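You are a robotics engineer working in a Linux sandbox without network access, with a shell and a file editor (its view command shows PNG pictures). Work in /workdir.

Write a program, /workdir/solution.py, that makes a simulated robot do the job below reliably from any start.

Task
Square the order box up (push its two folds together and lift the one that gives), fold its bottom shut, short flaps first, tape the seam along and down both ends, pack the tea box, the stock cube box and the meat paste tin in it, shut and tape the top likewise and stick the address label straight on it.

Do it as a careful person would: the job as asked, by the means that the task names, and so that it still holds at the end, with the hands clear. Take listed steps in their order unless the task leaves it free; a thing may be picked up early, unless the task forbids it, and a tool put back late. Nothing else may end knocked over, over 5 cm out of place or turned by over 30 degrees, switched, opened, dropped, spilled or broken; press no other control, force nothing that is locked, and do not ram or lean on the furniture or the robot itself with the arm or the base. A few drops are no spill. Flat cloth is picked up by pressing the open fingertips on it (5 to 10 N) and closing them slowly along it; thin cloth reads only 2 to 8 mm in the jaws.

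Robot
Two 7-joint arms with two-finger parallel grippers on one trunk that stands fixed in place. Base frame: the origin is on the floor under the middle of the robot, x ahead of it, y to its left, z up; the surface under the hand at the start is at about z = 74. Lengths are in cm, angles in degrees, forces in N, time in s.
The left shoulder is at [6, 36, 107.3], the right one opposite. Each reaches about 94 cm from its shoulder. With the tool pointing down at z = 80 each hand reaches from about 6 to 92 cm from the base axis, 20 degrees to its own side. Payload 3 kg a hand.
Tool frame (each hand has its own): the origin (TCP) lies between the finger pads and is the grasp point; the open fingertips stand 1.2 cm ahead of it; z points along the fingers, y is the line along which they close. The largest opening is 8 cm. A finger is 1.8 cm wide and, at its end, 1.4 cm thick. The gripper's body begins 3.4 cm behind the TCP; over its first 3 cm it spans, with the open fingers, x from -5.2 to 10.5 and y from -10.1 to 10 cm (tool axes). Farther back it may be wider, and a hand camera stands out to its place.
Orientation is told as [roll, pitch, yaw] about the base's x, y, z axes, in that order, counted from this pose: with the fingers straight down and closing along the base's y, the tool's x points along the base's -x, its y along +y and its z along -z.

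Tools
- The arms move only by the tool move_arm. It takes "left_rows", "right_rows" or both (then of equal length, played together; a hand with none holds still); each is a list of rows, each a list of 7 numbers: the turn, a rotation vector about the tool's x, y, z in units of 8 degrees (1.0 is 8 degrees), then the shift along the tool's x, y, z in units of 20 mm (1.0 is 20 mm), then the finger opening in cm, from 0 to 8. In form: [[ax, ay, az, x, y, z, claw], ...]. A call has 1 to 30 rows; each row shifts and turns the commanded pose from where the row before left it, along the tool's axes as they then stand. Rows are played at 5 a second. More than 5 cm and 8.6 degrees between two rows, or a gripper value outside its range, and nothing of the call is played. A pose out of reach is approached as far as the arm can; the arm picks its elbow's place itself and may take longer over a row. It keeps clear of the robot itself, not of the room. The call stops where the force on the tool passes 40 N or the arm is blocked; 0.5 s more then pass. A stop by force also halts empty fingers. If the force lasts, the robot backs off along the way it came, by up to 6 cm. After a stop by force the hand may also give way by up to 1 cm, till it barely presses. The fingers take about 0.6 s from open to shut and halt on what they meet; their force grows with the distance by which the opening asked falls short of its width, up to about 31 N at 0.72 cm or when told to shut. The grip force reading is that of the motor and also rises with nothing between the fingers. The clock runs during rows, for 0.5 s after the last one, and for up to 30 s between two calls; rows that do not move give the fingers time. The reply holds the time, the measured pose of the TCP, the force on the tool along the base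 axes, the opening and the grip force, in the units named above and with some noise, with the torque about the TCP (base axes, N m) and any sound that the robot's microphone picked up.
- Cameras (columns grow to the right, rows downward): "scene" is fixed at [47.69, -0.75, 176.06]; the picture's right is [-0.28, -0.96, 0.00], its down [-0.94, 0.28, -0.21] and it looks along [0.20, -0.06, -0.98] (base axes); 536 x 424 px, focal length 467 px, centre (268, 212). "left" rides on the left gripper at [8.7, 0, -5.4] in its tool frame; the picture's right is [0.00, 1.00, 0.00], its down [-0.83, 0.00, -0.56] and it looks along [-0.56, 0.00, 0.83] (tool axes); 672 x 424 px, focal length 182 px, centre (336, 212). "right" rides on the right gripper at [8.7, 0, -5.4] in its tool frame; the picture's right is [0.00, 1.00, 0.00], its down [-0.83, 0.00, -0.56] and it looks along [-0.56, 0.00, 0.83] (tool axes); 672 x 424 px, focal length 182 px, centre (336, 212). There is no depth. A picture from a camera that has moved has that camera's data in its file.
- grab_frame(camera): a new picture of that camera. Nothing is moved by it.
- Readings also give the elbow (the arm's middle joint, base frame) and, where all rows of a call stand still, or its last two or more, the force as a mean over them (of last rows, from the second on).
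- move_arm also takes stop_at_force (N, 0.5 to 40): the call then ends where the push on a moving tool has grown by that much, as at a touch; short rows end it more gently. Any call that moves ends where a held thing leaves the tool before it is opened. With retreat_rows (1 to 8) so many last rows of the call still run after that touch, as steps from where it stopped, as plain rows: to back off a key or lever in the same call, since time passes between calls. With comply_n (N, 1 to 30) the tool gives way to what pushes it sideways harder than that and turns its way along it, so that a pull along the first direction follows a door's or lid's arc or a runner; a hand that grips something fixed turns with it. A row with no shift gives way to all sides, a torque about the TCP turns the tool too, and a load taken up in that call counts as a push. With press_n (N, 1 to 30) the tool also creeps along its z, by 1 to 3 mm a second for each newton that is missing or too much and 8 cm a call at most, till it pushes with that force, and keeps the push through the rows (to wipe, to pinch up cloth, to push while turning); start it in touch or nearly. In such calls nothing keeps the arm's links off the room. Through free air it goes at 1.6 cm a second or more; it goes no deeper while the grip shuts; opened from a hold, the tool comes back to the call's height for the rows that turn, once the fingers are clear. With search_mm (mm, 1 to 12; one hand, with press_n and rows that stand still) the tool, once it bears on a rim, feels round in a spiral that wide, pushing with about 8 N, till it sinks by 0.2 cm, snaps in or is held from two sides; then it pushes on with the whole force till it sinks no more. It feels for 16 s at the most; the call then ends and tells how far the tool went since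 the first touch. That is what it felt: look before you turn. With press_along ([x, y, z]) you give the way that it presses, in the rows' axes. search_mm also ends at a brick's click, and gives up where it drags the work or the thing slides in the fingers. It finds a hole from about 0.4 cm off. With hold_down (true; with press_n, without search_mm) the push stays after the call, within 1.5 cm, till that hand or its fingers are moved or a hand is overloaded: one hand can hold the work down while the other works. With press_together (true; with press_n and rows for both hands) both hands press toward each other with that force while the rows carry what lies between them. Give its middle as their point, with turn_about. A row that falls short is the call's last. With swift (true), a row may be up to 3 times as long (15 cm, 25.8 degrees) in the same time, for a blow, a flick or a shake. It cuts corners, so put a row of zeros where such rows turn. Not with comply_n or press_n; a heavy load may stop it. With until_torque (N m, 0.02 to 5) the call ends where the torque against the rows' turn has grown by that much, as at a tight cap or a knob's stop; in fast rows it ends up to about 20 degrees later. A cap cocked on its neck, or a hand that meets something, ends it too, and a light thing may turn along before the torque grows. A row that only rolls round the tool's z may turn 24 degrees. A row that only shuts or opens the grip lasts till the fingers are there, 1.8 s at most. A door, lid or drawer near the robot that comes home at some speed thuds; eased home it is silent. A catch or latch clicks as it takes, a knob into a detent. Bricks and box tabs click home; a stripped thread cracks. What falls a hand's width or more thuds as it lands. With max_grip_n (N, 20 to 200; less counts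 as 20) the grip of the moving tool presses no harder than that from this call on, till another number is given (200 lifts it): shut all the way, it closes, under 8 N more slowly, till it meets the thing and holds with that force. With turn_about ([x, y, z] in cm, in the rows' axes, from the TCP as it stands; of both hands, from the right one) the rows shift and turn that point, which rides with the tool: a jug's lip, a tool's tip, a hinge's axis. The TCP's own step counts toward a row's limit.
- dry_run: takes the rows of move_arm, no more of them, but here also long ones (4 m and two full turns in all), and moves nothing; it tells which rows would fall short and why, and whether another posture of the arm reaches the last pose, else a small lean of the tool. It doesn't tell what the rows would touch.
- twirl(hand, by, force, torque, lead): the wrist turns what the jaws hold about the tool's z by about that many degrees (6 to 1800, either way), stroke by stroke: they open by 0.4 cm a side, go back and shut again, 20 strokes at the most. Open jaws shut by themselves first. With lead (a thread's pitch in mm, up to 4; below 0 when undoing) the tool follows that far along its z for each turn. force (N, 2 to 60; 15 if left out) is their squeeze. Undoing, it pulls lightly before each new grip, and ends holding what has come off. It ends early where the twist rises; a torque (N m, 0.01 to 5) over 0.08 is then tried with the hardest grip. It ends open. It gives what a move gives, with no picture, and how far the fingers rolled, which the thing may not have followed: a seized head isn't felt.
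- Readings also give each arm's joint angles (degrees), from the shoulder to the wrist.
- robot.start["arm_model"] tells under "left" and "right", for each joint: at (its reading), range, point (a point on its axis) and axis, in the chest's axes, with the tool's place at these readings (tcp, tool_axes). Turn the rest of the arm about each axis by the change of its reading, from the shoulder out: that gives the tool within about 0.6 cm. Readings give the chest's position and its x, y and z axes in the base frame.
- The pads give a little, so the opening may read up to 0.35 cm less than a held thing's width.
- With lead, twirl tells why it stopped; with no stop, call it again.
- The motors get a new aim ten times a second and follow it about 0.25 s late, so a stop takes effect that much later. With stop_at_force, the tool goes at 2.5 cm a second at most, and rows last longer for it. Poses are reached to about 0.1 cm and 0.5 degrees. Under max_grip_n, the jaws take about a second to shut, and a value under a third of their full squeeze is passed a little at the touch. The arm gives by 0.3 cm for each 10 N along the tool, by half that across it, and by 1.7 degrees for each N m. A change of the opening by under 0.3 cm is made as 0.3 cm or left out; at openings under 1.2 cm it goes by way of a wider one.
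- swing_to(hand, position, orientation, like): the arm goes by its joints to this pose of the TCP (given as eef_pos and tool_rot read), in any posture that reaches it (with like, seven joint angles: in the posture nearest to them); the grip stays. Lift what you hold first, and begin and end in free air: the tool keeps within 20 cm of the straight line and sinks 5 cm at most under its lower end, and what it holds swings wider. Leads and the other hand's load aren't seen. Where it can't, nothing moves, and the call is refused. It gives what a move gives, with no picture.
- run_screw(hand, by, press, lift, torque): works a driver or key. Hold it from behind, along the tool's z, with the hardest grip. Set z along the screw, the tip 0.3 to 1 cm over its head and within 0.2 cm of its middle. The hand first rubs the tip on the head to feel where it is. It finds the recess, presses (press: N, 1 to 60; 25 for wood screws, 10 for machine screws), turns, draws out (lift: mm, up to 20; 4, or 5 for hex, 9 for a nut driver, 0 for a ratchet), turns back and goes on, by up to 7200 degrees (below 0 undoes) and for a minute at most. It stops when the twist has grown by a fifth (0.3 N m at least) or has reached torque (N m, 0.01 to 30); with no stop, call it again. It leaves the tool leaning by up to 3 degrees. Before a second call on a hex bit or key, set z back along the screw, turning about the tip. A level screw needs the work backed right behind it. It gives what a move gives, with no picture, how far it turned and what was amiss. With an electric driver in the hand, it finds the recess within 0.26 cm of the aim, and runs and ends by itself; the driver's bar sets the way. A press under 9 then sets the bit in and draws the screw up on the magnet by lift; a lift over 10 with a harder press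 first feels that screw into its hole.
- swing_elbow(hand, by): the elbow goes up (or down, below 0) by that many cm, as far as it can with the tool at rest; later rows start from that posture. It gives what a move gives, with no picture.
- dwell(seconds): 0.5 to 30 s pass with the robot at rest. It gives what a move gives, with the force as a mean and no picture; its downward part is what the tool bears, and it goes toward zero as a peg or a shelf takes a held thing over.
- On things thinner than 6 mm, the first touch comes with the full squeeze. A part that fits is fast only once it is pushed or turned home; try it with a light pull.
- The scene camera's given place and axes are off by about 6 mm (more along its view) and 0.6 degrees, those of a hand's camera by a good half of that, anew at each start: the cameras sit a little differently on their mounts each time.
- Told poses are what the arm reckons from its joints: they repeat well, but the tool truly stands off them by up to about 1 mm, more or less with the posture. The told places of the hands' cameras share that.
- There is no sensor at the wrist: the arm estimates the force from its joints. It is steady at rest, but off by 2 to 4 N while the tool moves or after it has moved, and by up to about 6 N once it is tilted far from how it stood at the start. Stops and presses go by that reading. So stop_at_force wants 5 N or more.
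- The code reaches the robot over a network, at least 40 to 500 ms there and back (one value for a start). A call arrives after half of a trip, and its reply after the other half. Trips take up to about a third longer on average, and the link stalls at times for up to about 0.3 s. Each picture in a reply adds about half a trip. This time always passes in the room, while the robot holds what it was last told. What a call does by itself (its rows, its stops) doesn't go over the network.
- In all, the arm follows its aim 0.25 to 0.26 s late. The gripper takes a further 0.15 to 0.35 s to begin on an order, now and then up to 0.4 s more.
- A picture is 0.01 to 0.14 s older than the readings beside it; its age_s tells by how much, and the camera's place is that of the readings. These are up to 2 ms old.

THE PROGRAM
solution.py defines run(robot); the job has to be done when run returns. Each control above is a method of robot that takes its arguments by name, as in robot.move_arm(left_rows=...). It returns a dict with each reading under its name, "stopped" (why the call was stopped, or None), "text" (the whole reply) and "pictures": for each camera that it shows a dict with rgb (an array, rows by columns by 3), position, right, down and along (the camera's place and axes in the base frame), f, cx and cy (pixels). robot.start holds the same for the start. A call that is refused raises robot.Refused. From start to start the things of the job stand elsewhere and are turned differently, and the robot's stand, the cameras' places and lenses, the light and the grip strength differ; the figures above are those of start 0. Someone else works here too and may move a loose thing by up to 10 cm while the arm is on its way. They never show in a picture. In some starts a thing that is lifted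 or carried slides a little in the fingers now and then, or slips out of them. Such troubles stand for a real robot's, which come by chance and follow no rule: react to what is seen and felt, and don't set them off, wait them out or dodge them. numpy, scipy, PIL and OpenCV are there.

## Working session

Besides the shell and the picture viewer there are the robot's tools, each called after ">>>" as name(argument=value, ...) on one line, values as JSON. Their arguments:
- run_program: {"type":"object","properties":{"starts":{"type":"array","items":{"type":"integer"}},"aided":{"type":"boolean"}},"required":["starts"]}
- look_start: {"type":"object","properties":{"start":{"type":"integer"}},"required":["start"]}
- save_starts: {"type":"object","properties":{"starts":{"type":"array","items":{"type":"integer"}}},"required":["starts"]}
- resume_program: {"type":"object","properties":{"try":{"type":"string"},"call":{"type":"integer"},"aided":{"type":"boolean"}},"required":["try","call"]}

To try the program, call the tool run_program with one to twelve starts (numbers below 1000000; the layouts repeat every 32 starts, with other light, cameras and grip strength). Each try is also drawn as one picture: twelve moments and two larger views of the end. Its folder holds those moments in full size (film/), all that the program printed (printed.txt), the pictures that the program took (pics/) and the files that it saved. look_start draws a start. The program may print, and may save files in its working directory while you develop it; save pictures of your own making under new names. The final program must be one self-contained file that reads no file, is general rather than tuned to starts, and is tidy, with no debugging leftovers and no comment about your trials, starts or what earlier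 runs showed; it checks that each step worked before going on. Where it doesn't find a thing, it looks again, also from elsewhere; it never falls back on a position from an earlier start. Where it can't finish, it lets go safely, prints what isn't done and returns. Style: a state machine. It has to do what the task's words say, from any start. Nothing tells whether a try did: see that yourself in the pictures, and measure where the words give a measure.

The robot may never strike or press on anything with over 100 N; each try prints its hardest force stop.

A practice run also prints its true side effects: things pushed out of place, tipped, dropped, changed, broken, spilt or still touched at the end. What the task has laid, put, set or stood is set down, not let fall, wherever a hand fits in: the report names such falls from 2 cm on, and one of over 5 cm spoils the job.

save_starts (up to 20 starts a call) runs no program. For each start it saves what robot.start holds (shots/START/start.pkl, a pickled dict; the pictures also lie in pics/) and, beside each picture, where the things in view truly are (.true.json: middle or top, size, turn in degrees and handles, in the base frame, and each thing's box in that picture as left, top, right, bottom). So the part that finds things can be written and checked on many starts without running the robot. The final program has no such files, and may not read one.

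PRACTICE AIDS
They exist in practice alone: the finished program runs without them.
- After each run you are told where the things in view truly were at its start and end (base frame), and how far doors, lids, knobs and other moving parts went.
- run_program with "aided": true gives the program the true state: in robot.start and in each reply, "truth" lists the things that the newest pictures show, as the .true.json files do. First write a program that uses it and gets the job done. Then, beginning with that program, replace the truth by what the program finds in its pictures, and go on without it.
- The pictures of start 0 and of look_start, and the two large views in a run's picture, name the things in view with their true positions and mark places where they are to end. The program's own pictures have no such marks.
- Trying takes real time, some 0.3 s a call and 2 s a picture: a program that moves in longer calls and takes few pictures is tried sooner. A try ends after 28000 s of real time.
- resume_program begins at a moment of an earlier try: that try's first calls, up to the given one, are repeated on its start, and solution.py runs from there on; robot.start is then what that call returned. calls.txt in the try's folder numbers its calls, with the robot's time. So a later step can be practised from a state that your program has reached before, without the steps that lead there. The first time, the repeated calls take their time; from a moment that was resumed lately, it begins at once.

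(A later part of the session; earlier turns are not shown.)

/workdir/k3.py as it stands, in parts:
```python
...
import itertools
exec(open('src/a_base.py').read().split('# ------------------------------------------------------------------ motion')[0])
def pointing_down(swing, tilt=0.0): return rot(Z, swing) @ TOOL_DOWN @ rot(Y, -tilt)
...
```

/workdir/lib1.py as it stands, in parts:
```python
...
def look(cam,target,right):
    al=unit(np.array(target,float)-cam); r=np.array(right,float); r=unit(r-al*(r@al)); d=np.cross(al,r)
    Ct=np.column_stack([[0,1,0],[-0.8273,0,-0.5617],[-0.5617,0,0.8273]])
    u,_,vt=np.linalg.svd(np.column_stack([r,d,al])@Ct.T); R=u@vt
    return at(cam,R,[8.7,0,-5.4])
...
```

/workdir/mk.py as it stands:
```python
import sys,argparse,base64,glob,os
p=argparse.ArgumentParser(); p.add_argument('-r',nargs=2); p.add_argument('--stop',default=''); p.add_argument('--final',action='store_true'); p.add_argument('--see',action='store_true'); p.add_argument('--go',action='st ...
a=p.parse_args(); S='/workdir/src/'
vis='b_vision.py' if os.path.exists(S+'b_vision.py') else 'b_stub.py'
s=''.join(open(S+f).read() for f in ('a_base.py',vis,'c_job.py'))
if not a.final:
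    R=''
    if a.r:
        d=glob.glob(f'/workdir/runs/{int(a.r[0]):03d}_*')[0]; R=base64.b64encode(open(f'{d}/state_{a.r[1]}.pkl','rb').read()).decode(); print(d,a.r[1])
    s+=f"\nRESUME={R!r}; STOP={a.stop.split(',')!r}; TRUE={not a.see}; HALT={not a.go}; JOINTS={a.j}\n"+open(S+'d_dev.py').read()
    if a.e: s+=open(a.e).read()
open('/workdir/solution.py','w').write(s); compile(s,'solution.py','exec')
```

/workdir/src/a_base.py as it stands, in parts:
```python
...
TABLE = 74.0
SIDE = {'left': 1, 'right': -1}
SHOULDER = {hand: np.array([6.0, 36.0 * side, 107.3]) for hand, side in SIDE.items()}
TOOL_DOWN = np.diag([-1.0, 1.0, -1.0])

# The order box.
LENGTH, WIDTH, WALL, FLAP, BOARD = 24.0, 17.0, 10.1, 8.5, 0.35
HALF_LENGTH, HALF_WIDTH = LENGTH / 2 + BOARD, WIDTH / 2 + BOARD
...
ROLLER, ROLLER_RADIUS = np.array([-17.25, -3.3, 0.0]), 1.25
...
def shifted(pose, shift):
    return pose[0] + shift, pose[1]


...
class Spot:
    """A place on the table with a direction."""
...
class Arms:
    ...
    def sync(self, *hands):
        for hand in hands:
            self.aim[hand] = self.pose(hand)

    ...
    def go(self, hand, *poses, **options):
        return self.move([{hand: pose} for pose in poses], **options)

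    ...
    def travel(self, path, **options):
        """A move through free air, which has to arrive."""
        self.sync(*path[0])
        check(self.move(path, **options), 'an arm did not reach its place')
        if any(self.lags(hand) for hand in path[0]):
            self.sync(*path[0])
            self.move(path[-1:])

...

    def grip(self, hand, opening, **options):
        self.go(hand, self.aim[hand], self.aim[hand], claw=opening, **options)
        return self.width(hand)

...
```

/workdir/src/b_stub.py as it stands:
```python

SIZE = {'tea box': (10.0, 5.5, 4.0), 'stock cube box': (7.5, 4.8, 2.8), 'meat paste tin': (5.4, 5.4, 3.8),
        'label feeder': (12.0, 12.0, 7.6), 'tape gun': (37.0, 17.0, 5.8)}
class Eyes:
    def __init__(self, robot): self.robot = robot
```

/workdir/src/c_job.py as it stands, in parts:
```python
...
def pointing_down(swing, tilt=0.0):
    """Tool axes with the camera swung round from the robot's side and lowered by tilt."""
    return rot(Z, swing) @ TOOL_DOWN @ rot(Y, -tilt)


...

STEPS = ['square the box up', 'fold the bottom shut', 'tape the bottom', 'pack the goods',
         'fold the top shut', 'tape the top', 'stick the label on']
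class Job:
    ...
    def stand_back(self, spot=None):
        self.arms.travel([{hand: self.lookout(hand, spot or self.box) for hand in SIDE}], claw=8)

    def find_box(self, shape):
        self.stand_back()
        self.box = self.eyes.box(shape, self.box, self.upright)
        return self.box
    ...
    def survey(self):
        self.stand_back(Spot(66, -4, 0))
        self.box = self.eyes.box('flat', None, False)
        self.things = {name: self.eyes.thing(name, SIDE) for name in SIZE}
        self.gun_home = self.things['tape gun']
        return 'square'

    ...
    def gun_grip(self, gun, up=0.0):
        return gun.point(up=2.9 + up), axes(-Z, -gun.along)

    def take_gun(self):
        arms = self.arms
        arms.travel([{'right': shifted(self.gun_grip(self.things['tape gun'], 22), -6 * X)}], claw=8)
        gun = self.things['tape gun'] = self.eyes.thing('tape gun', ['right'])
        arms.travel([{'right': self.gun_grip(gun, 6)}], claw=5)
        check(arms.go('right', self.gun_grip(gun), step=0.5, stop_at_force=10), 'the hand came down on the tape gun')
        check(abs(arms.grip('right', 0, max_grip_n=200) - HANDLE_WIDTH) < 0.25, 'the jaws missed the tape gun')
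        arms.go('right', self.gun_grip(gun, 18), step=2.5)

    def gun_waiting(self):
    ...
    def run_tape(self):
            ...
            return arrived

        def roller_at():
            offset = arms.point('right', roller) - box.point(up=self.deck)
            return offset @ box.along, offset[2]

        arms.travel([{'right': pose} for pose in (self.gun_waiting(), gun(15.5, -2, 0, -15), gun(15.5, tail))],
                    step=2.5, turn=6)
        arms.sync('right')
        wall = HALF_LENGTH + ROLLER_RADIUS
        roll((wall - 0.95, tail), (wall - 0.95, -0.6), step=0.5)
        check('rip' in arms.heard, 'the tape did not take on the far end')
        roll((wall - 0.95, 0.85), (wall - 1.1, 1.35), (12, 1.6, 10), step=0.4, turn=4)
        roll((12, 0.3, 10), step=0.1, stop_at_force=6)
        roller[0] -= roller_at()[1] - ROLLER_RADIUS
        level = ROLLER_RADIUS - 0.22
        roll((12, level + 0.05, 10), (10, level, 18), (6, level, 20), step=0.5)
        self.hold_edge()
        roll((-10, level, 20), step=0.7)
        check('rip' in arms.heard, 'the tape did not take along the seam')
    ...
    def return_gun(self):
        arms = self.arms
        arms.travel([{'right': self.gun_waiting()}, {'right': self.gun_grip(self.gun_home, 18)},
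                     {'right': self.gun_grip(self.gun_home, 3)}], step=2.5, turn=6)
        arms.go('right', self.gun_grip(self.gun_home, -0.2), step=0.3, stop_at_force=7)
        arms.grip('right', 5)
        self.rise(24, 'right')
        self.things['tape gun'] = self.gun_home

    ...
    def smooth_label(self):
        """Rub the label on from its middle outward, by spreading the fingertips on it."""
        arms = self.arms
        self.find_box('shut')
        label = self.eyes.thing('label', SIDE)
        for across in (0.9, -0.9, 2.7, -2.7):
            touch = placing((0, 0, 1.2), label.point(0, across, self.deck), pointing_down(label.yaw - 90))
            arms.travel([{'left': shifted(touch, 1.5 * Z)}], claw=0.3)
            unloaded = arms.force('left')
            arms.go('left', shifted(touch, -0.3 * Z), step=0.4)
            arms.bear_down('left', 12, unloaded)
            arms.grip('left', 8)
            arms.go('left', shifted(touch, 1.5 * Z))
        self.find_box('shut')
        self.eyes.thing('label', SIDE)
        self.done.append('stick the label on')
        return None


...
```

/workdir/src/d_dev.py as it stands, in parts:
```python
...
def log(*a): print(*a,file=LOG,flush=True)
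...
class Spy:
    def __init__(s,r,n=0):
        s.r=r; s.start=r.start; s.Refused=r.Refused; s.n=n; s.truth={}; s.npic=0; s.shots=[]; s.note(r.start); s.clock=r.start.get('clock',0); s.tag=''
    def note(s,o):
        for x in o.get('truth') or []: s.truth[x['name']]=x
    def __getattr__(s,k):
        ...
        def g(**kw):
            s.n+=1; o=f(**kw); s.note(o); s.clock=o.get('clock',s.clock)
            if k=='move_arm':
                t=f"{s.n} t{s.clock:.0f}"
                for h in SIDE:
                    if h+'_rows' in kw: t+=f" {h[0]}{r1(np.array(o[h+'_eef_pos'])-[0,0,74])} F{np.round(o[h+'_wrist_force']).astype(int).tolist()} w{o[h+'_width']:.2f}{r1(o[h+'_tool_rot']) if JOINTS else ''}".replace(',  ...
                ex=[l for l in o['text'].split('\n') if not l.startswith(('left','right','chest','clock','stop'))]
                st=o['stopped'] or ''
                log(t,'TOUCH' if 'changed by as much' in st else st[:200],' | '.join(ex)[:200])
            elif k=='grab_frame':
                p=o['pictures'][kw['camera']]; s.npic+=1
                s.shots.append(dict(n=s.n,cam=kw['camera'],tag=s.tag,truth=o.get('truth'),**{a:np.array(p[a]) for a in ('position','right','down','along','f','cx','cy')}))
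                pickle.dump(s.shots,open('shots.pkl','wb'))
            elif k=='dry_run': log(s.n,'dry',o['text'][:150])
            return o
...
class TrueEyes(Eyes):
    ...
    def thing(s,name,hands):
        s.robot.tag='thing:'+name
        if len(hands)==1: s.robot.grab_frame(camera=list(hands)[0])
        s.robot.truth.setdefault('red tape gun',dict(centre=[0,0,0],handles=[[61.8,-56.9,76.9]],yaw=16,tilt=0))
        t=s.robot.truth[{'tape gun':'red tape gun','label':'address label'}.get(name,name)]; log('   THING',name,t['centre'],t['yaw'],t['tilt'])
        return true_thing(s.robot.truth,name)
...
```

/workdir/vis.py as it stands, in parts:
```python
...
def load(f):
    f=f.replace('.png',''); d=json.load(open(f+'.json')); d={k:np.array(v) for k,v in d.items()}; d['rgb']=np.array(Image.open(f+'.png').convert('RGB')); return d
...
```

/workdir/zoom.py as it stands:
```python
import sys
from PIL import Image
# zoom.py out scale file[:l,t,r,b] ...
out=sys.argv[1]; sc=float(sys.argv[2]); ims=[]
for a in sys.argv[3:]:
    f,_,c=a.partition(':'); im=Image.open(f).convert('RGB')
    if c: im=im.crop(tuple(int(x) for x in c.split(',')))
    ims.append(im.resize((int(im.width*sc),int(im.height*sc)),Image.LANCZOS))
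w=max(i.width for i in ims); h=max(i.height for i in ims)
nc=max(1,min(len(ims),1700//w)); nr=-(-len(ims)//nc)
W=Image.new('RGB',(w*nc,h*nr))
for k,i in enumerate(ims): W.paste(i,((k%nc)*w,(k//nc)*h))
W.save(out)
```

View /workdir/v/a.png

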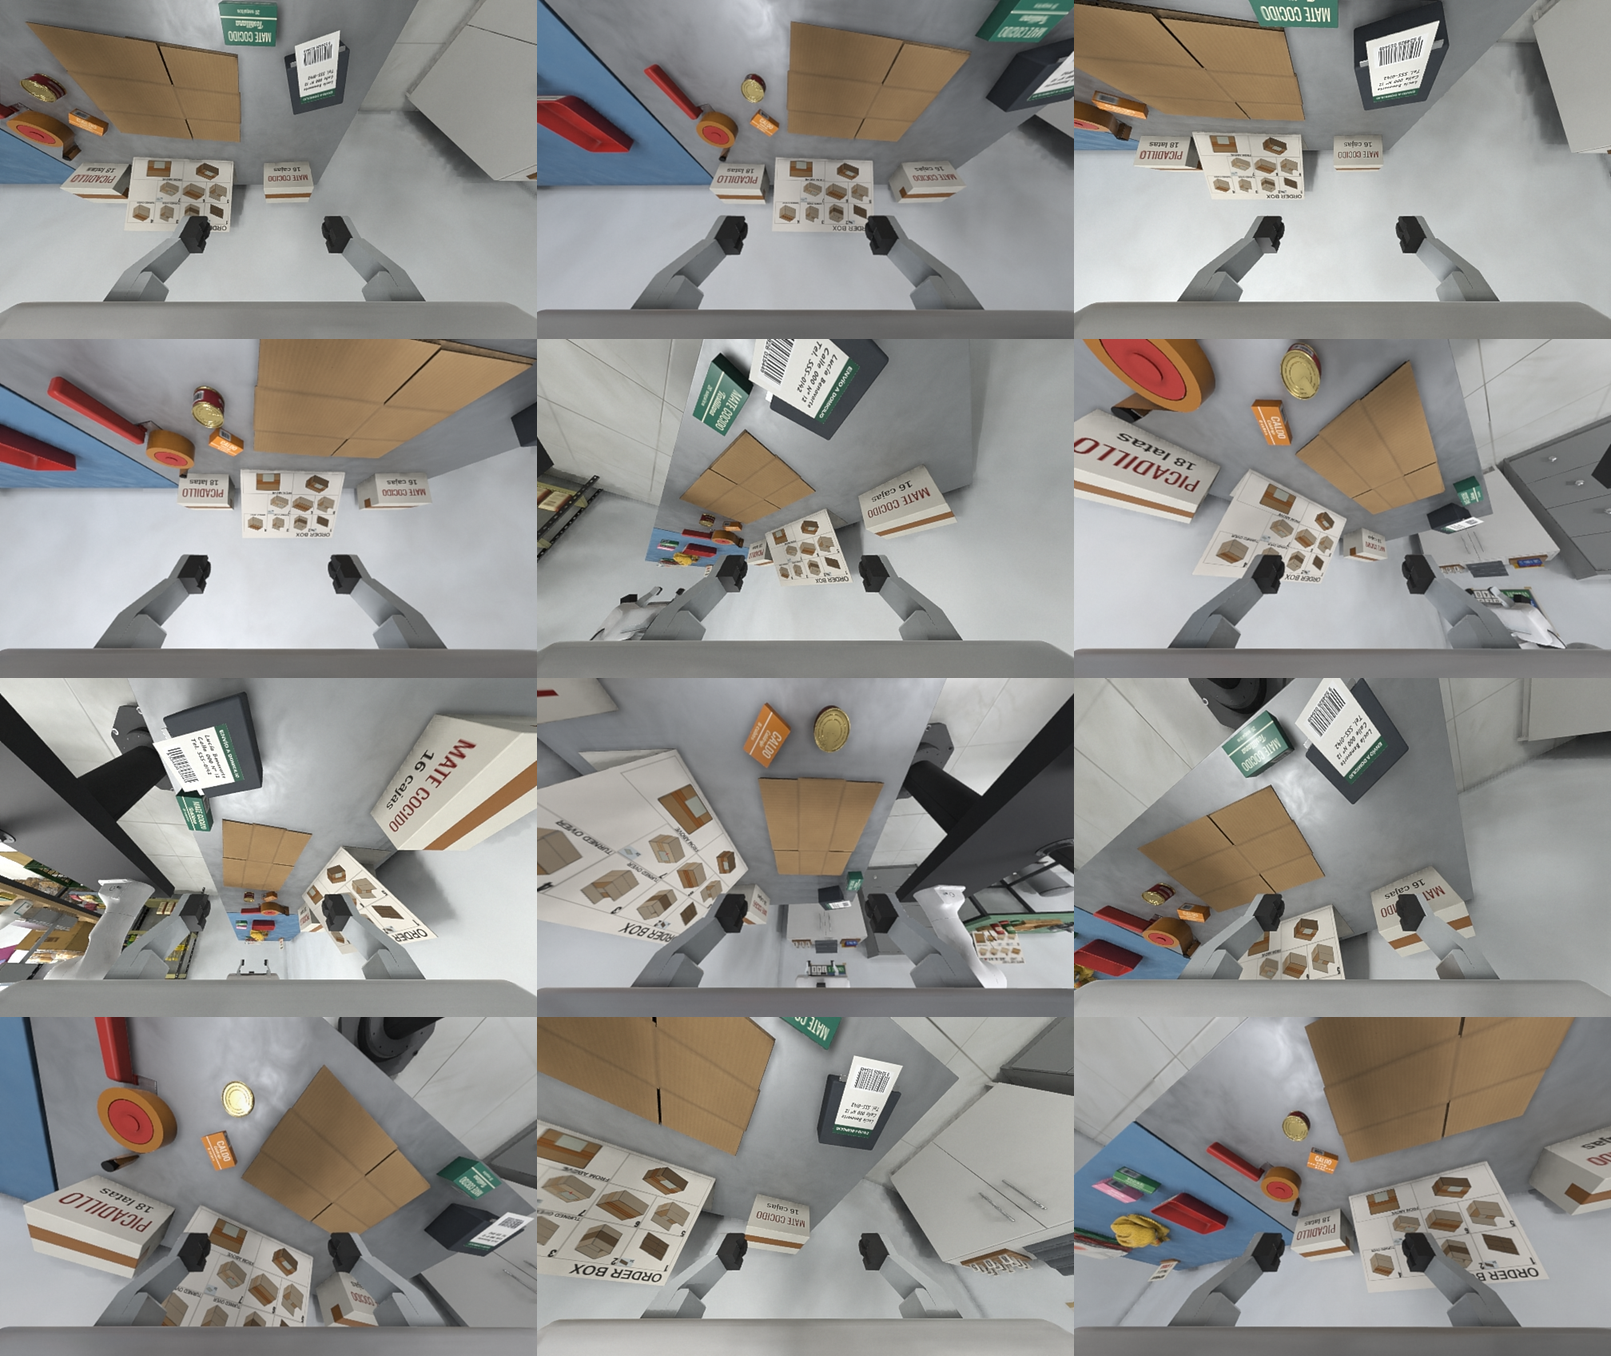

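```bash
cd /workdir; cat > data.py <<'E'
import pickle,glob,json,numpy as np
from PIL import Image
def shots(d):
    S=pickle.load(open(d+'/shots.pkl','rb'))
    F=[f for f in sorted(glob.glob(d+'/pics/*.png')) if not f.split('/')[-1].startswith('000_')]
    assert len(F)==len(S),(d,len(F),len(S))
    for s,f in zip(S,F):
        assert s['cam'] in f
        s['file']=f
    return S
def pic(s):
    return dict(s,rgb=np.array(Image.open(s['file']).convert('RGB')))
E
cat > cal.py <<'E'
import sys,time,cv2,numpy as np
from itertools import combinations
from scipy.optimize import least_squares
from scipy.spatial.transform import Rotation
from data import *
def feats(p):
    g=cv2.cvtColor(p['rgb'],cv2.COLOR_RGB2GRAY); m=np.zeros_like(g); m[:260]=255
    k,d=cv2.SIFT_create(contrastThreshold=0.02,enable_precise_upscale=True).detectAndCompute(g,m)
    uv=np.array([x.pt for x in k])+OFF
    r=np.column_stack([(uv-[p['cx'],p['cy']])/p['f'],np.ones(len(uv))])
    d=np.sqrt(d/d.sum(1,keepdims=True))
    return r/np.linalg.norm(r,axis=1,keepdims=True),d
OFF=0.5
def frame(p,c):
    A=np.column_stack([p['right'],p['down'],p['along']])
    return p['position']+A@c[:3],A@Rotation.from_rotvec(np.radians(c[3:6])).as_matrix()
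def miss(fa,fb,ra,rb,outer=False):
    a=ra@fa[1].T; b=rb@fb[1].T; t=fb[0]-fa[0]; t=t/np.linalg.norm(t)
    na=np.cross(t,a); nb=np.cross(t,b)
    if outer: return (na@b.T)/np.sqrt((na**2).sum(1)[:,None]+(nb**2).sum(1))
    return (na*b).sum(1)/np.sqrt((na**2).sum(1)+(nb**2).sum(1))
def calibrate(P,verbose=True):
    t=time.time()
    F=[feats(p) for p in P]; M=[]
    for i,j in combinations(range(len(P)),2):
        fa,fb=frame(P[i],np.zeros(6)),frame(P[j],np.zeros(6))
        if np.linalg.norm(fa[0]-fb[0])<5: continue
        sim=F[i][1]@F[j][1].T
        sim[np.abs(miss(fa,fb,F[i][0],F[j][0],True))>0.03]=0
        b=sim.argmax(1); s=np.sort(sim,1)
        ok=(sim.argmax(0)[b]==np.arange(len(b)))&(1-s[:,-1]<0.55*(1-s[:,-2]))&(s[:,-1]>0.88)
        M.append((i,j,F[i][0][ok],F[j][0][b[ok]]))
    def res(c):
        fr=[frame(p,c[:6] if p['cam']=='left' else c[6:]) for p in P]
        return np.concatenate([182*miss(fr[i],fr[j],a,b) for i,j,a,b in M]+[c*0.6])
    c=np.zeros(12)
    for fs in (2,0.8,0.3):
        r=least_squares(res,c,loss='cauchy',f_scale=fs); c=r.x
    e=res(c); 
    if verbose: print(len(e),'med0 %.2f med %.2f in %.2f'%(np.median(abs(res(c*0))),np.median(abs(e)),np.mean(abs(e)<.6)),np.round(c,2),'%.1fs'%(time.time()-t))
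    return c,M,res
if __name__=='__main__':
  np.set_printoptions(linewidth=200,suppress=True)
  for st in (0,15,29):
    P=[pic(s) for s in shots(f'runs/060_start{st}')]
    c,M,res=calibrate(P)
    if st==0:
        T=np.zeros((14,14),int)
        for i,j,a,b in M: T[i,j]=len(a)
        print(T)
    for sub in ((0,1,2,5),(0,2,4,5),(0,2,5),(0,1,3,4),(1,2,3,4,5)):
        print(sub,end=' '); calibrate([P[2*k+h] for k in sub for h in (0,1)])
E
python cal.py
```

```text
3411 med0 0.39 med 0.22 in 0.76 [ 0.17 -0.15 -0.03  0.    0.16 -0.06  0.01 -0.01  0.56  0.   -0.17  0.12] 3.1s
[[  0  65  95  54  72  38  27  24  33  21  71  34   0  60]
 [  0   0  52  92  27  58  14  26   4  38  28  83  59   0]
 [  0   0   0  73  44  28  30  20  31  10  45  35  86  58]
 [  0   0   0   0  22  48  17  24   3  15  33  61  64 112]
 [  0   0   0   0   0  20  74  14  52  16  28  25  67  19]
 [  0   0   0   0   0   0  12  65   4  52  33  39  50  69]
 [  0   0   0   0   0   0   0  17  37   2  26   6  42  15]
 [  0   0   0   0   0   0   0   0   3  13  26  33  28  35]
 [  0   0   0   0   0   0   0   0   0   4  31   0  38   4]
 [  0   0   0   0   0   0   0   0   0   0   8  36  20  47]
 [  0   0   0   0   0   0   0   0   0   0   0  25  79  39]
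 [  0   0   0   0   0   0   0   0   0   0   0   0  44  94]
 [  0   0   0   0   0   0   0   0   0   0   0   0   0  74]
 [  0   0   0   0   0   0   0   0   0   0   0   0   0   0]]
(0, 1, 2, 5) 1340 med0 0.40 med 0.21 in 0.77 [ 0.15 -0.01 -0.12  0.09  0.23 -0.05 -0.26 -0.02  0.58 -0.03  0.03  0.18] 1.8s
(0, 2, 4, 5) 957 med0 0.40 med 0.23 in 0.72 [ 0.05 -0.12 -0.06  0.15  0.36 -0.09 -0.2  -0.03  0.73  0.05  0.06  0.07] 1.9s
(0, 2, 5) 658 med0 0.35 med 0.21 in 0.76 [ 0.07 -0.12  0.18  0.23  0.32 -0.04 -0.3  -0.12  0.95  0.09  0.13  0.12] 1.2s
(0, 1, 3, 4) 856 med0 0.42 med 0.20 in 0.76 [ 0.13 -0.12 -0.12  0.02  0.25 -0.09  0.07 -0.09  0.43 -0.09 -0.25  0.08] 2.3s
(1, 2, 3, 4, 5) 1252 med0 0.48 med 0.25 in 0.71 [ 0.18 -0.18 -0.02 -0.03  0.13 -0.06  0.05  0.05  0.6   0.06 -0.2   0.12] 1.6s
2250 med0 0.86 med 0.26 in 0.71 [ 0.43 -0.31 -0.23  0.05  0.46  0.31 -0.46 -0.17 -0.05 -0.2  -0.1  -0.1 ] 3.4s
(0, 1, 2, 5) 1000 med0 0.79 med 0.23 in 0.75 [ 0.54 -0.03 -0.39  0.1   0.52  0.29 -0.35  0.08 -0.21 -0.2  -0.14 -0.15] 1.3s
(0, 2, 4, 5) 652 med0 0.98 med 0.32 in 0.67 [ 0.59 -0.09 -0.08  0.21  0.34  0.44 -0.28 -0.18 -0.01 -0.17 -0.2  -0.09] 1.4s
(0, 2, 5) 498 med0 0.96 med 0.25 in 0.74 [ 0.59  0.04 -0.22  0.19  0.42  0.41 -0.28 -0.09 -0.19 -0.22 -0.18 -0.09] 0.8s
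(0, 1, 3, 4) 600 med0 0.81 med 0.22 in 0.74 [ 0.74 -0.27 -0.18  0.01  0.29  0.22 -0.49 -0.27  0.01 -0.4  -0.01 -0.19] 1.1s
(1, 2, 3, 4, 5) 806 med0 1.04 med 0.27 in 0.66 [ 0.71 -0.29 -0.2  -0.09  0.27  0.3  -0.37  0.   -0.04 -0.19 -0.09 -0.15] 1.9s
2885 med0 0.52 med 0.27 in 0.71 [-0.09 -0.27 -0.16  0.03 -0.1  -0.18 -0.13 -0.02  0.44  0.39 -0.02 -0.04] 3.3s
(0, 1, 2, 5) 1174 med0 0.46 med 0.23 in 0.76 [-0.04 -0.32 -0.1  -0.01 -0.17 -0.19 -0.25 -0.02  0.46  0.39  0.08 -0.05] 1.3s
(0, 2, 4, 5) 771 med0 0.62 med 0.26 in 0.69 [-0.05 -0.33 -0.15 -0.02 -0.18 -0.17 -0.1  -0.04  0.4   0.4  -0.07 -0.02] 1.5s
(0, 2, 5) 559 med0 0.51 med 0.24 in 0.74 [-0.04 -0.37  0.06  0.04 -0.21 -0.15 -0.26 -0.06  0.62  0.48  0.03 -0.  ] 1.0s
(0, 1, 3, 4) 771 med0 0.53 med 0.27 in 0.71 [-0.12 -0.26 -0.11 -0.01 -0.07 -0.18 -0.14  0.02  0.45  0.38  0.06 -0.06] 1.6s
(1, 2, 3, 4, 5) 1011 med0 0.59 med 0.30 in 0.67 [-0.1  -0.3  -0.22 -0.02 -0.09 -0.15 -0.13 -0.07  0.38  0.32 -0.03 -0.02] 1.8s
```

```bash
cd /workdir; cat > cal2.py <<'E'
from cal import *
np.set_printoptions(linewidth=200,suppress=True)
def hit(p,c,T):
    o,A=frame(p,np.zeros(6)); r=(T-o)@A; o,A=frame(p,c); d=A@r
    return (o+d*(T[2]-o[2])/d[2]-T)[:2]
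for st in (0,15,29):
    P=[pic(s) for s in shots(f'runs/060_start{st}')]
    for sub in (range(7),(0,1,2,5),(0,2,4,5),(0,2,5),(0,1,3,4),(1,2,3,4,5)):
        c,_,_=calibrate([P[2*k+h] for k in sub for h in (0,1)],False)
        o=[]
        for h in (0,1):
            o+=[hit(P[h],c[6*h:6*h+6],np.array([64,-4,84.]))]
            p=dict(P[8+h]); o+=[hit(p,c[6*h:6*h+6],p['position']+20*(p['along']-.2*p['down']))]
        print(st,np.round(o,2).tolist())
E
python cal2.py; python mk.py -r 55 250
```

```text
0 [[-0.13, 0.34], [-0.03, 0.27], [0.3, -0.3], [0.11, 0.02]]
0 [[-0.08, 0.29], [0.06, 0.23], [0.31, -0.4], [0.21, -0.15]]
0 [[-0.18, 0.37], [-0.08, 0.24], [0.24, -0.46], [0.17, -0.11]]
0 [[-0.17, 0.5], [-0.06, 0.24], [0.22, -0.62], [0.16, -0.19]]
0 [[-0.12, 0.3], [-0.03, 0.26], [0.22, -0.3], [0.03, 0.0]]
0 [[-0.14, 0.33], [-0.05, 0.28], [0.34, -0.29], [0.14, 0.07]]
15 [[-0.55, 1.02], [-0.03, 0.73], [-0.09, -0.61], [0.15, -0.49]]
15 [[-0.31, 0.95], [0.24, 0.72], [0.12, -0.34], [0.3, -0.3]]
15 [[-0.43, 1.13], [0.21, 0.74], [-0.07, -0.52], [0.08, -0.37]]
15 [[-0.31, 1.03], [0.31, 0.7], [-0.01, -0.37], [0.13, -0.32]]
15 [[-0.44, 1.15], [0.15, 0.9], [-0.06, -0.63], [0.15, -0.5]]
15 [[-0.44, 1.11], [0.14, 0.87], [0.09, -0.44], [0.26, -0.33]]
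29 [[-0.33, -0.15], [-0.35, 0.04], [-0.16, -0.46], [0.01, -0.16]]
29 [[-0.34, -0.11], [-0.36, 0.08], [-0.17, -0.52], [0.06, -0.24]]
29 [[-0.38, -0.14], [-0.38, 0.08], [-0.19, -0.45], [-0.03, -0.16]]
29 [[-0.39, -0.02], [-0.39, 0.08], [-0.19, -0.65], [0.03, -0.27]]
29 [[-0.26, -0.15], [-0.33, 0.01], [-0.13, -0.4], [0.04, -0.13]]
29 [[-0.36, -0.16], [-0.37, 0.05], [-0.18, -0.45], [-0.02, -0.18]]
/workdir/runs/055_start2 250
```

>>> resume_program(try="055_start2", call=250, aided=true)

```text
start 2: the program ran to its end; ended at 628 s after 48 calls; force stops 0; side effects: none; picture: runs/061_start2/film.png
truly, at the start (base frame, cm): order box middle [66.0, 3.9, 74.2], turned -78.0 degrees; tea box middle [62.3, 26.2, 76.0], turned -25.0 degrees; order box inside top [61.6, 3.0, 82.8], turned -78.0 degrees; stock cube box middle [71.2, -34.9, 75.4], turned -179.0 degrees; meat paste tin middle [55.9, -30.9, 75.9], turned -151.0 degrees; address label middle [80.3, 27.4, 81.5], turned -104.0 degrees; order box left wall middle [65.3, 7.3, 74.9], turned to 2.0 degrees (shut 90.0, open 0.0); order box left bottom flap middle [56.5, 5.5, 74.9], turned to 0.0 degrees (shut 90.0, open 0.0); order box left top flap middle [74.1, 9.1, 74.9], turned to 0.0 degrees (shut 90.0, open 0.0); order box back bottom flap middle [60.2, -14.7, 75.2], turned to 0.0 degrees (shut 90.0, open 0.0); order box right bottom flap middle [61.3, -18.0, 74.5], turned to -0.0 degrees (shut 90.0, open 0.0); label feeder middle [82.8, 26.7, 77.7], turned -104.0 degrees; order box back wall middle [69.4, -12.8, 75.2], turned to 178.0 degrees (shut 90.0, open 0.0); order box front bottom flap middle [56.8, 2.0, 74.2], turned to 0.0 degrees (shut 90.0, open 0.0); order box right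 wall middle [70.1, -16.2, 74.5], turned to 2.0 degrees (shut 90.0, open 0.0); order box front top flap middle [75.2, 5.7, 74.2], turned to 0.0 degrees (shut 90.0, open 0.0)
truly, at the end (base frame, cm): order box middle [61.6, -15.2, 79.2], turned 169.0 degrees; address label middle [64.6, -2.6, 84.5], turned -102.0 degrees; order box front top flap middle [62.5, -11.0, 84.3], turned to 90.2 degrees (shut 90.0, open 0.0); order box right top flap middle [55.4, -4.9, 83.8], turned to 91.6 degrees (shut 90.0, open 0.0); order box back top flap middle [63.6, -2.3, 84.3], turned to 90.3 degrees (shut 90.0, open 0.0); order box right wall middle [51.1, -4.2, 79.2], turned to 87.8 degrees (shut 90.0, open 0.0); order box back wall middle [64.5, 2.0, 79.2], turned to 92.2 degrees (shut 90.0, open 0.0)
truly, parts that move: order box left wall turns from 90 (shut) to 0 (open) degrees: 2 at the start, 2 to 87.8 on the way, 87.8 at the end; order box left bottom flap turns from 90 (shut) to 0 (open) degrees: 0 at the start, 0 to 0 on the way, 0 at the end; order box left top flap turns from 90 (shut) to 0 (open) degrees: 0 at the start, 0 to 90.8 on the way, 90.7 at the end; order box back bottom flap turns from 90 (shut) to 0 (open) degrees: 0 at the start, 0 to 0 on the way, 0 at the end; order box right bottom flap turns from 90 (shut) to 0 (open) degrees: -0 at the start, -0 to -0 on the way, -0 at the end; order box back wall turns from 90 (shut) to 0 (open) degrees: 178 at the start, 92.2 to 178 on the way, 92.2 at the end; order box front bottom flap turns from 90 (shut) to 0 (open) degrees: 0 at the start, 0 to 90 on the way, 90 at the end; order box right wall turns from 90 (shut) to 0 (open) degrees: 2 at the start, 2 to 87.8 on the way, 87.8 at the end
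The order is packed, taped and labelled.
```

```bash
cd /workdir; cat $(ls -d runs/* | tail -1)/log.txt | cut -c1-200
```

```text
== label call 250 t551
251 t555 l[49.1,15.6,39.1] F[1,0,1] w7.96 r[49.1,-28.4,39.0] F[3,-3,0] w8.00  
   BOX shut [62.8,-6.5,-10.9] bbf90 btf90 fbf90 ftf90 lbf90 ltf91 lw88 rbf90 rtf92 ([61.6, -15.1, 79.2], 169.0, 90)
   THING label [80.3, 27.4, 81.5] -104.0 0
254 t559 l[71.1,29.8,20.0] F[1,1,0] w4.99  
   THING label [80.3, 27.4, 81.5] -104.0 0
256 t565 l[75.8,28.6,8.9] F[1,0,1] w4.99  
257 t566 l[76.4,28.5,10.3] F[0,0,0] w2.61  
258 t568 l[76.4,28.5,10.3] F[1,-1,2] w0.04  
259 t571 l[72.3,29.4,24.3] F[2,0,0] w0.04  
260 t574 l[62.6,-2.1,22.4] F[0,0,0] w0.04  
   BOX shut [62.8,-6.5,-10.9] bbf90 btf90 fbf90 ftf90 lbf90 ltf91 lw88 rbf90 rtf92 ([61.6, -15.1, 79.2], 169.0, 90)
263 t579 l[60.6,-1.7,13.7] F[1,0,0] w0.04  
264 t581 l[60.6,-1.6,13.7] F[1,0,0] w2.54  
265 t584 l[58.4,-1.2,17.4] F[2,0,-1] w2.54  
266 t584 l[58.4,-1.2,25.1] F[2,1,0] w2.54  
== smooth_label call 266 t584
267 t588 l[49.8,15.4,39.0] F[1,1,0] w8.00 r[49.9,-28.5,39.0] F[2,-2,2] w8.00  
   BOX shut [62.6,-6.6,-10.7] bbf90 btf90 fbf90 ftf90 lbf90 ltf91 lw88 rbf90 rtf92 ([61.4, -15.1, 79.2], 169.0, 90)
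   THING label [64.2, -2.5, 84.5] -101.0 0
270 t591 l[64.3,-1.6,13.4] F[0,0,1] w0.35  
271 t593 l[64.3,-1.6,11.8] F[0,1,5] w0.31  
272 t594 l[64.3,-1.6,11.8] F[-3,2,9] w0.31  
273 t594 l[64.3,-1.6,11.8] F[-4,3,11] w0.31  
274 t597 l[64.3,-1.6,11.8] F[0,0,1] w7.96  
275 t597 l[64.2,-1.6,13.3] F[1,1,0] w7.96  
276 t599 l[64.1,-3.4,13.4] F[1,1,1] w4.95  
277 t600 l[64.1,-3.3,11.8] F[2,1,3] w0.70  
278 t602 l[64.1,-3.4,11.8] F[0,3,9] w0.43  
279 t603 l[64.1,-3.4,11.8] F[0,1,10] w0.39  
280 t603 l[64.1,-3.4,11.8] F[0,1,12] w0.43  
281 t606 l[64.1,-3.4,11.8] F[1,0,1] w8.00  
282 t606 l[64.1,-3.4,13.4] F[1,0,0] w8.00  
283 t608 l[64.7,0.1,13.4] F[0,0,0] w5.26  
284 t610 l[64.6,0.2,11.8] F[-2,1,5] w0.59  
285 t611 l[64.7,0.1,11.8] F[-3,2,8] w0.43  
286 t612 l[64.7,0.1,11.8] F[-2,1,10] w0.43  
287 t613 l[64.7,0.1,11.8] F[-2,2,11] w0.43  
288 t615 l[64.7,0.1,11.8] F[0,0,0] w7.96  
289 t616 l[64.7,0.1,13.4] F[0,0,0] w7.96  
290 t617 l[63.7,-5.2,13.3] F[0,0,1] w5.58  
291 t619 l[63.8,-5.2,11.8] F[2,-1,5] w0.78  
292 t620 l[63.8,-5.2,11.7] F[1,-1,8] w0.55  
293 t622 l[63.8,-5.2,11.7] F[-1,2,12] w1.09  
294 t624 l[63.8,-5.2,11.7] F[0,-1,1] w7.96  
295 t625 l[63.7,-5.1,13.2] F[0,-1,0] w7.96  
296 t628 l[49.5,15.3,39.1] F[1,0,-1] w7.96 r[49.6,-28.6,39.0] F[4,-1,-1] w8.00  
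   BOX shut [62.8,-6.5,-11.1] bbf90 btf90 fbf90 ftf90 lbf90 ltf91 lw88 rbf90 rtf92 ([61.6, -15.2, 79.2], 169.0, 90)
   THING label [64.6, -2.6, 84.5] -102.0 0
END bbf90 btf90 fbf90 ftf90 lbf90 ltf91 lw88 rbf90 rtf92 ([61.6, -15.2, 79.2], 169.0, 90)
```

```bash
cd /workdir; R=runs/061_start2; ls $R/pics $R/film; F=($R/pics/*.png); n=${#F[@]}; python zoom.py v/a.png 2.4 ${F[$((n-2))]}:150,0,450,220 ${F[$((n-1))]}:250,0,550,220
```

```text
runs/061_start2/film:
00_549s.png
01_549s.png
02_579s.png
03_579s.png
04_579s.png
05_579s.png
06_611s.png
07_611s.png
08_611s.png
09_611s.png
10_628s.png
11_628s.png

runs/061_start2/pics:
306_left.json
306_left.png
307_right.json
307_right.png
309_left.json
309_left.png
315_left.json
315_left.png
316_right.json
316_right.png
323_left.json
323_left.png
324_right.json
324_right.png
353_left.json
353_left.png
354_right.json
354_right.png
```

View /workdir/v/a.png

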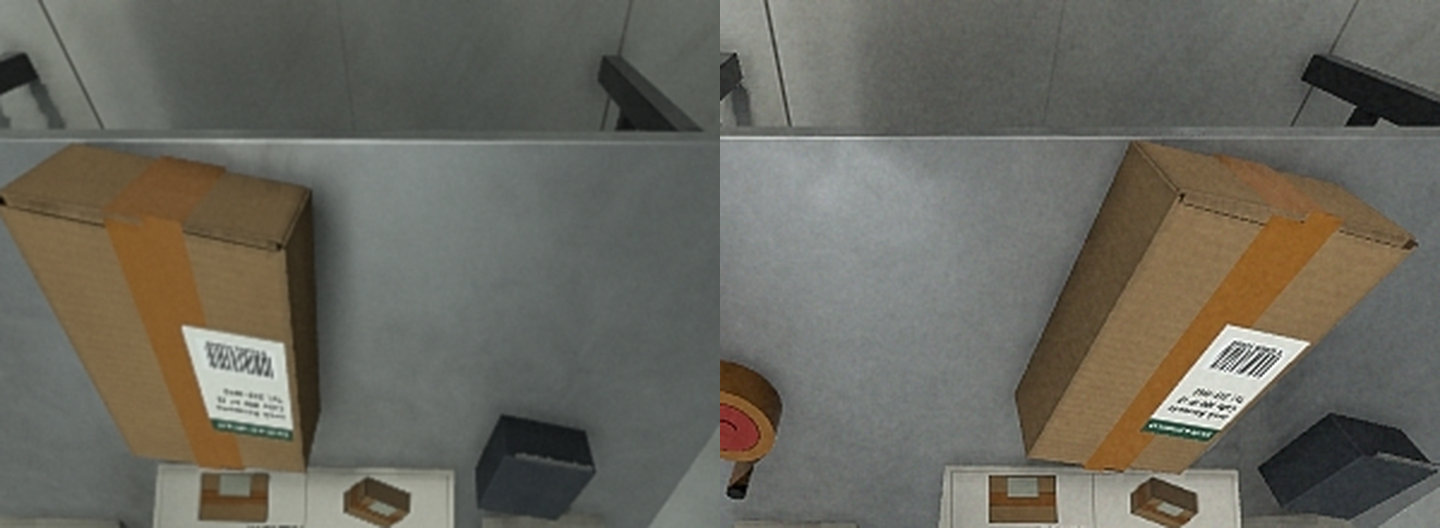

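```bash
cd /workdir; python - <<'E'
import re
p='src/a_base.py'; s=open(p).read()
s=s.replace('''    def grip(self, hand, opening''','''    def unwind(self, hand):
        """If the arm has wound its shoulder or forearm up, swing it back to the plain posture."""
        if np.abs(self.reading[hand + '_joint angles'][0:5:2]).max() > 75:
            self.reading = self.robot.swing_to(hand=hand, position=self.reading[hand + '_eef_pos'],
                                               orientation=self.reading[hand + '_tool_rot'], like=PLAIN_POSTURE)
            self.sync(hand)

    def grip(self, hand, opening''')
s=s.replace('''TOOL_DOWN = np.diag([-1.0, 1.0, -1.0])
''','''TOOL_DOWN = np.diag([-1.0, 1.0, -1.0])
PLAIN_POSTURE = [0, -22, 10, 138, 0, 45, 15]
''')
open(p,'w').write(s)
p='src/c_job.py'; s=open(p).read()
s=s.replace('''for hand in SIDE}], claw=8)

    def find_box''','''for hand in SIDE}], claw=8)
        for hand in SIDE:
            self.arms.unwind(hand)

    def find_box''')
s=s.replace('''        self.stand_back(Spot(66, -4, 0))
''','''        views = []
        for x, y, up, swing, tilt in SURVEY:
            self.arms.travel([{hand: (np.array([x, side * y - 4, TABLE + up]), pointing_down(side * swing, tilt))
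                               for hand, side in SIDE.items()}], claw=8)
            views += self.eyes.look(*SIDE)
        self.stand_back(Spot(66, -4, 0))
''')
s=s.replace('''STEPS = [''','''# Where the left hand goes to calibrate its camera (x, y, height, swing, tilt); the right one mirrors it.
SURVEY = [(50, 24, 29, 0, 40), (62, 38, 30, 25, 5), (66, 26, 28, -30, -5), (68, 32, 30, -85, 15), (60, 30, 30, -45, 25),
          (58, 20, 38, 10, 5)]

STEPS = [''')
s=s.replace('''            arms.travel([{'left': shifted(touch, 1.5 * Z)}], claw=0.3)
''','''            arms.travel([{'left': shifted(touch, 1.5 * Z)}])
            arms.grip('left', 0.3)
''')
s=s.replace('''        arms.go('right', self.gun_grip(gun, 18), step=2.5)
''','''        self.eyes.thing('tape gun', ['right'])
        arms.go('right', self.gun_grip(gun, 18), step=2.5)
        self.eyes.thing('tape gun', ['right'])
''')
s=s.replace('''        arms.sync('right')
        wall = HALF_LENGTH + ROLLER_RADIUS
''','''        arms.sync('right')
        self.eyes.thing('tape gun', ['right'])
        wall = HALF_LENGTH + ROLLER_RADIUS
''')
s=s.replace('''        arms.go('right', self.gun_grip(self.gun_home, -0.2), step=0.3''','''        self.eyes.thing('tape gun', ['right'])
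        arms.go('right', self.gun_grip(self.gun_home, -0.2), step=0.3''')
open(p,'w').write(s)
p='src/b_stub.py'; s=open(p).read()
s+='''    def look(self, *hands):
        self.robot.tag='look'
        return [self.robot.grab_frame(camera=h) for h in hands]
'''
open(p,'w').write(s)
p='src/d_dev.py'; s=open(p).read()
s=s.replace("""        s.robot.truth.setdefault('red tape gun',dict(centre=[0,0,0],handles=[[61.8,-56.9,76.9]],yaw=16,tilt=0))
""","")
s=s.replace("""            elif k=='dry_run'""","""            elif k=='swing_to': log(s.n,'swing',kw['hand'],np.round(o[kw['hand']+'_joint angles']).astype(int).tolist())
            elif k=='dry_run'""")
s=s.replace("""truth=o.get('truth'),**""","""truth=o.get('truth'),known=dict(s.truth),last=s.last,**""")
s=s.replace("""s.n+=1; o=f(**kw); s.note(o);""","""s.n+=1; o=f(**kw); s.note(o)
            if 'left_eef_pos' in o: s.last={a:b for a,b in o.items() if a.endswith(('eef_pos','tool_rot','width'))}
           """)
s=s.replace("s.npic=0;","s.npic=0; s.last=None;")
open(p,'w').write(s)
E
sed -n 10,20p src/d_dev.py; python mk.py
```

```text
    def note(s,o):
        for x in o.get('truth') or []: s.truth[x['name']]=x
    def __getattr__(s,k):
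        f=getattr(s.r,k)
        def g(**kw):
            s.n+=1; o=f(**kw); s.note(o)
            if 'left_eef_pos' in o: s.last={a:b for a,b in o.items() if a.endswith(('eef_pos','tool_rot','width'))}
            s.clock=o.get('clock',s.clock)
            if k=='move_arm':
                t=f"{s.n} t{s.clock:.0f}"
                for h in SIDE:
```

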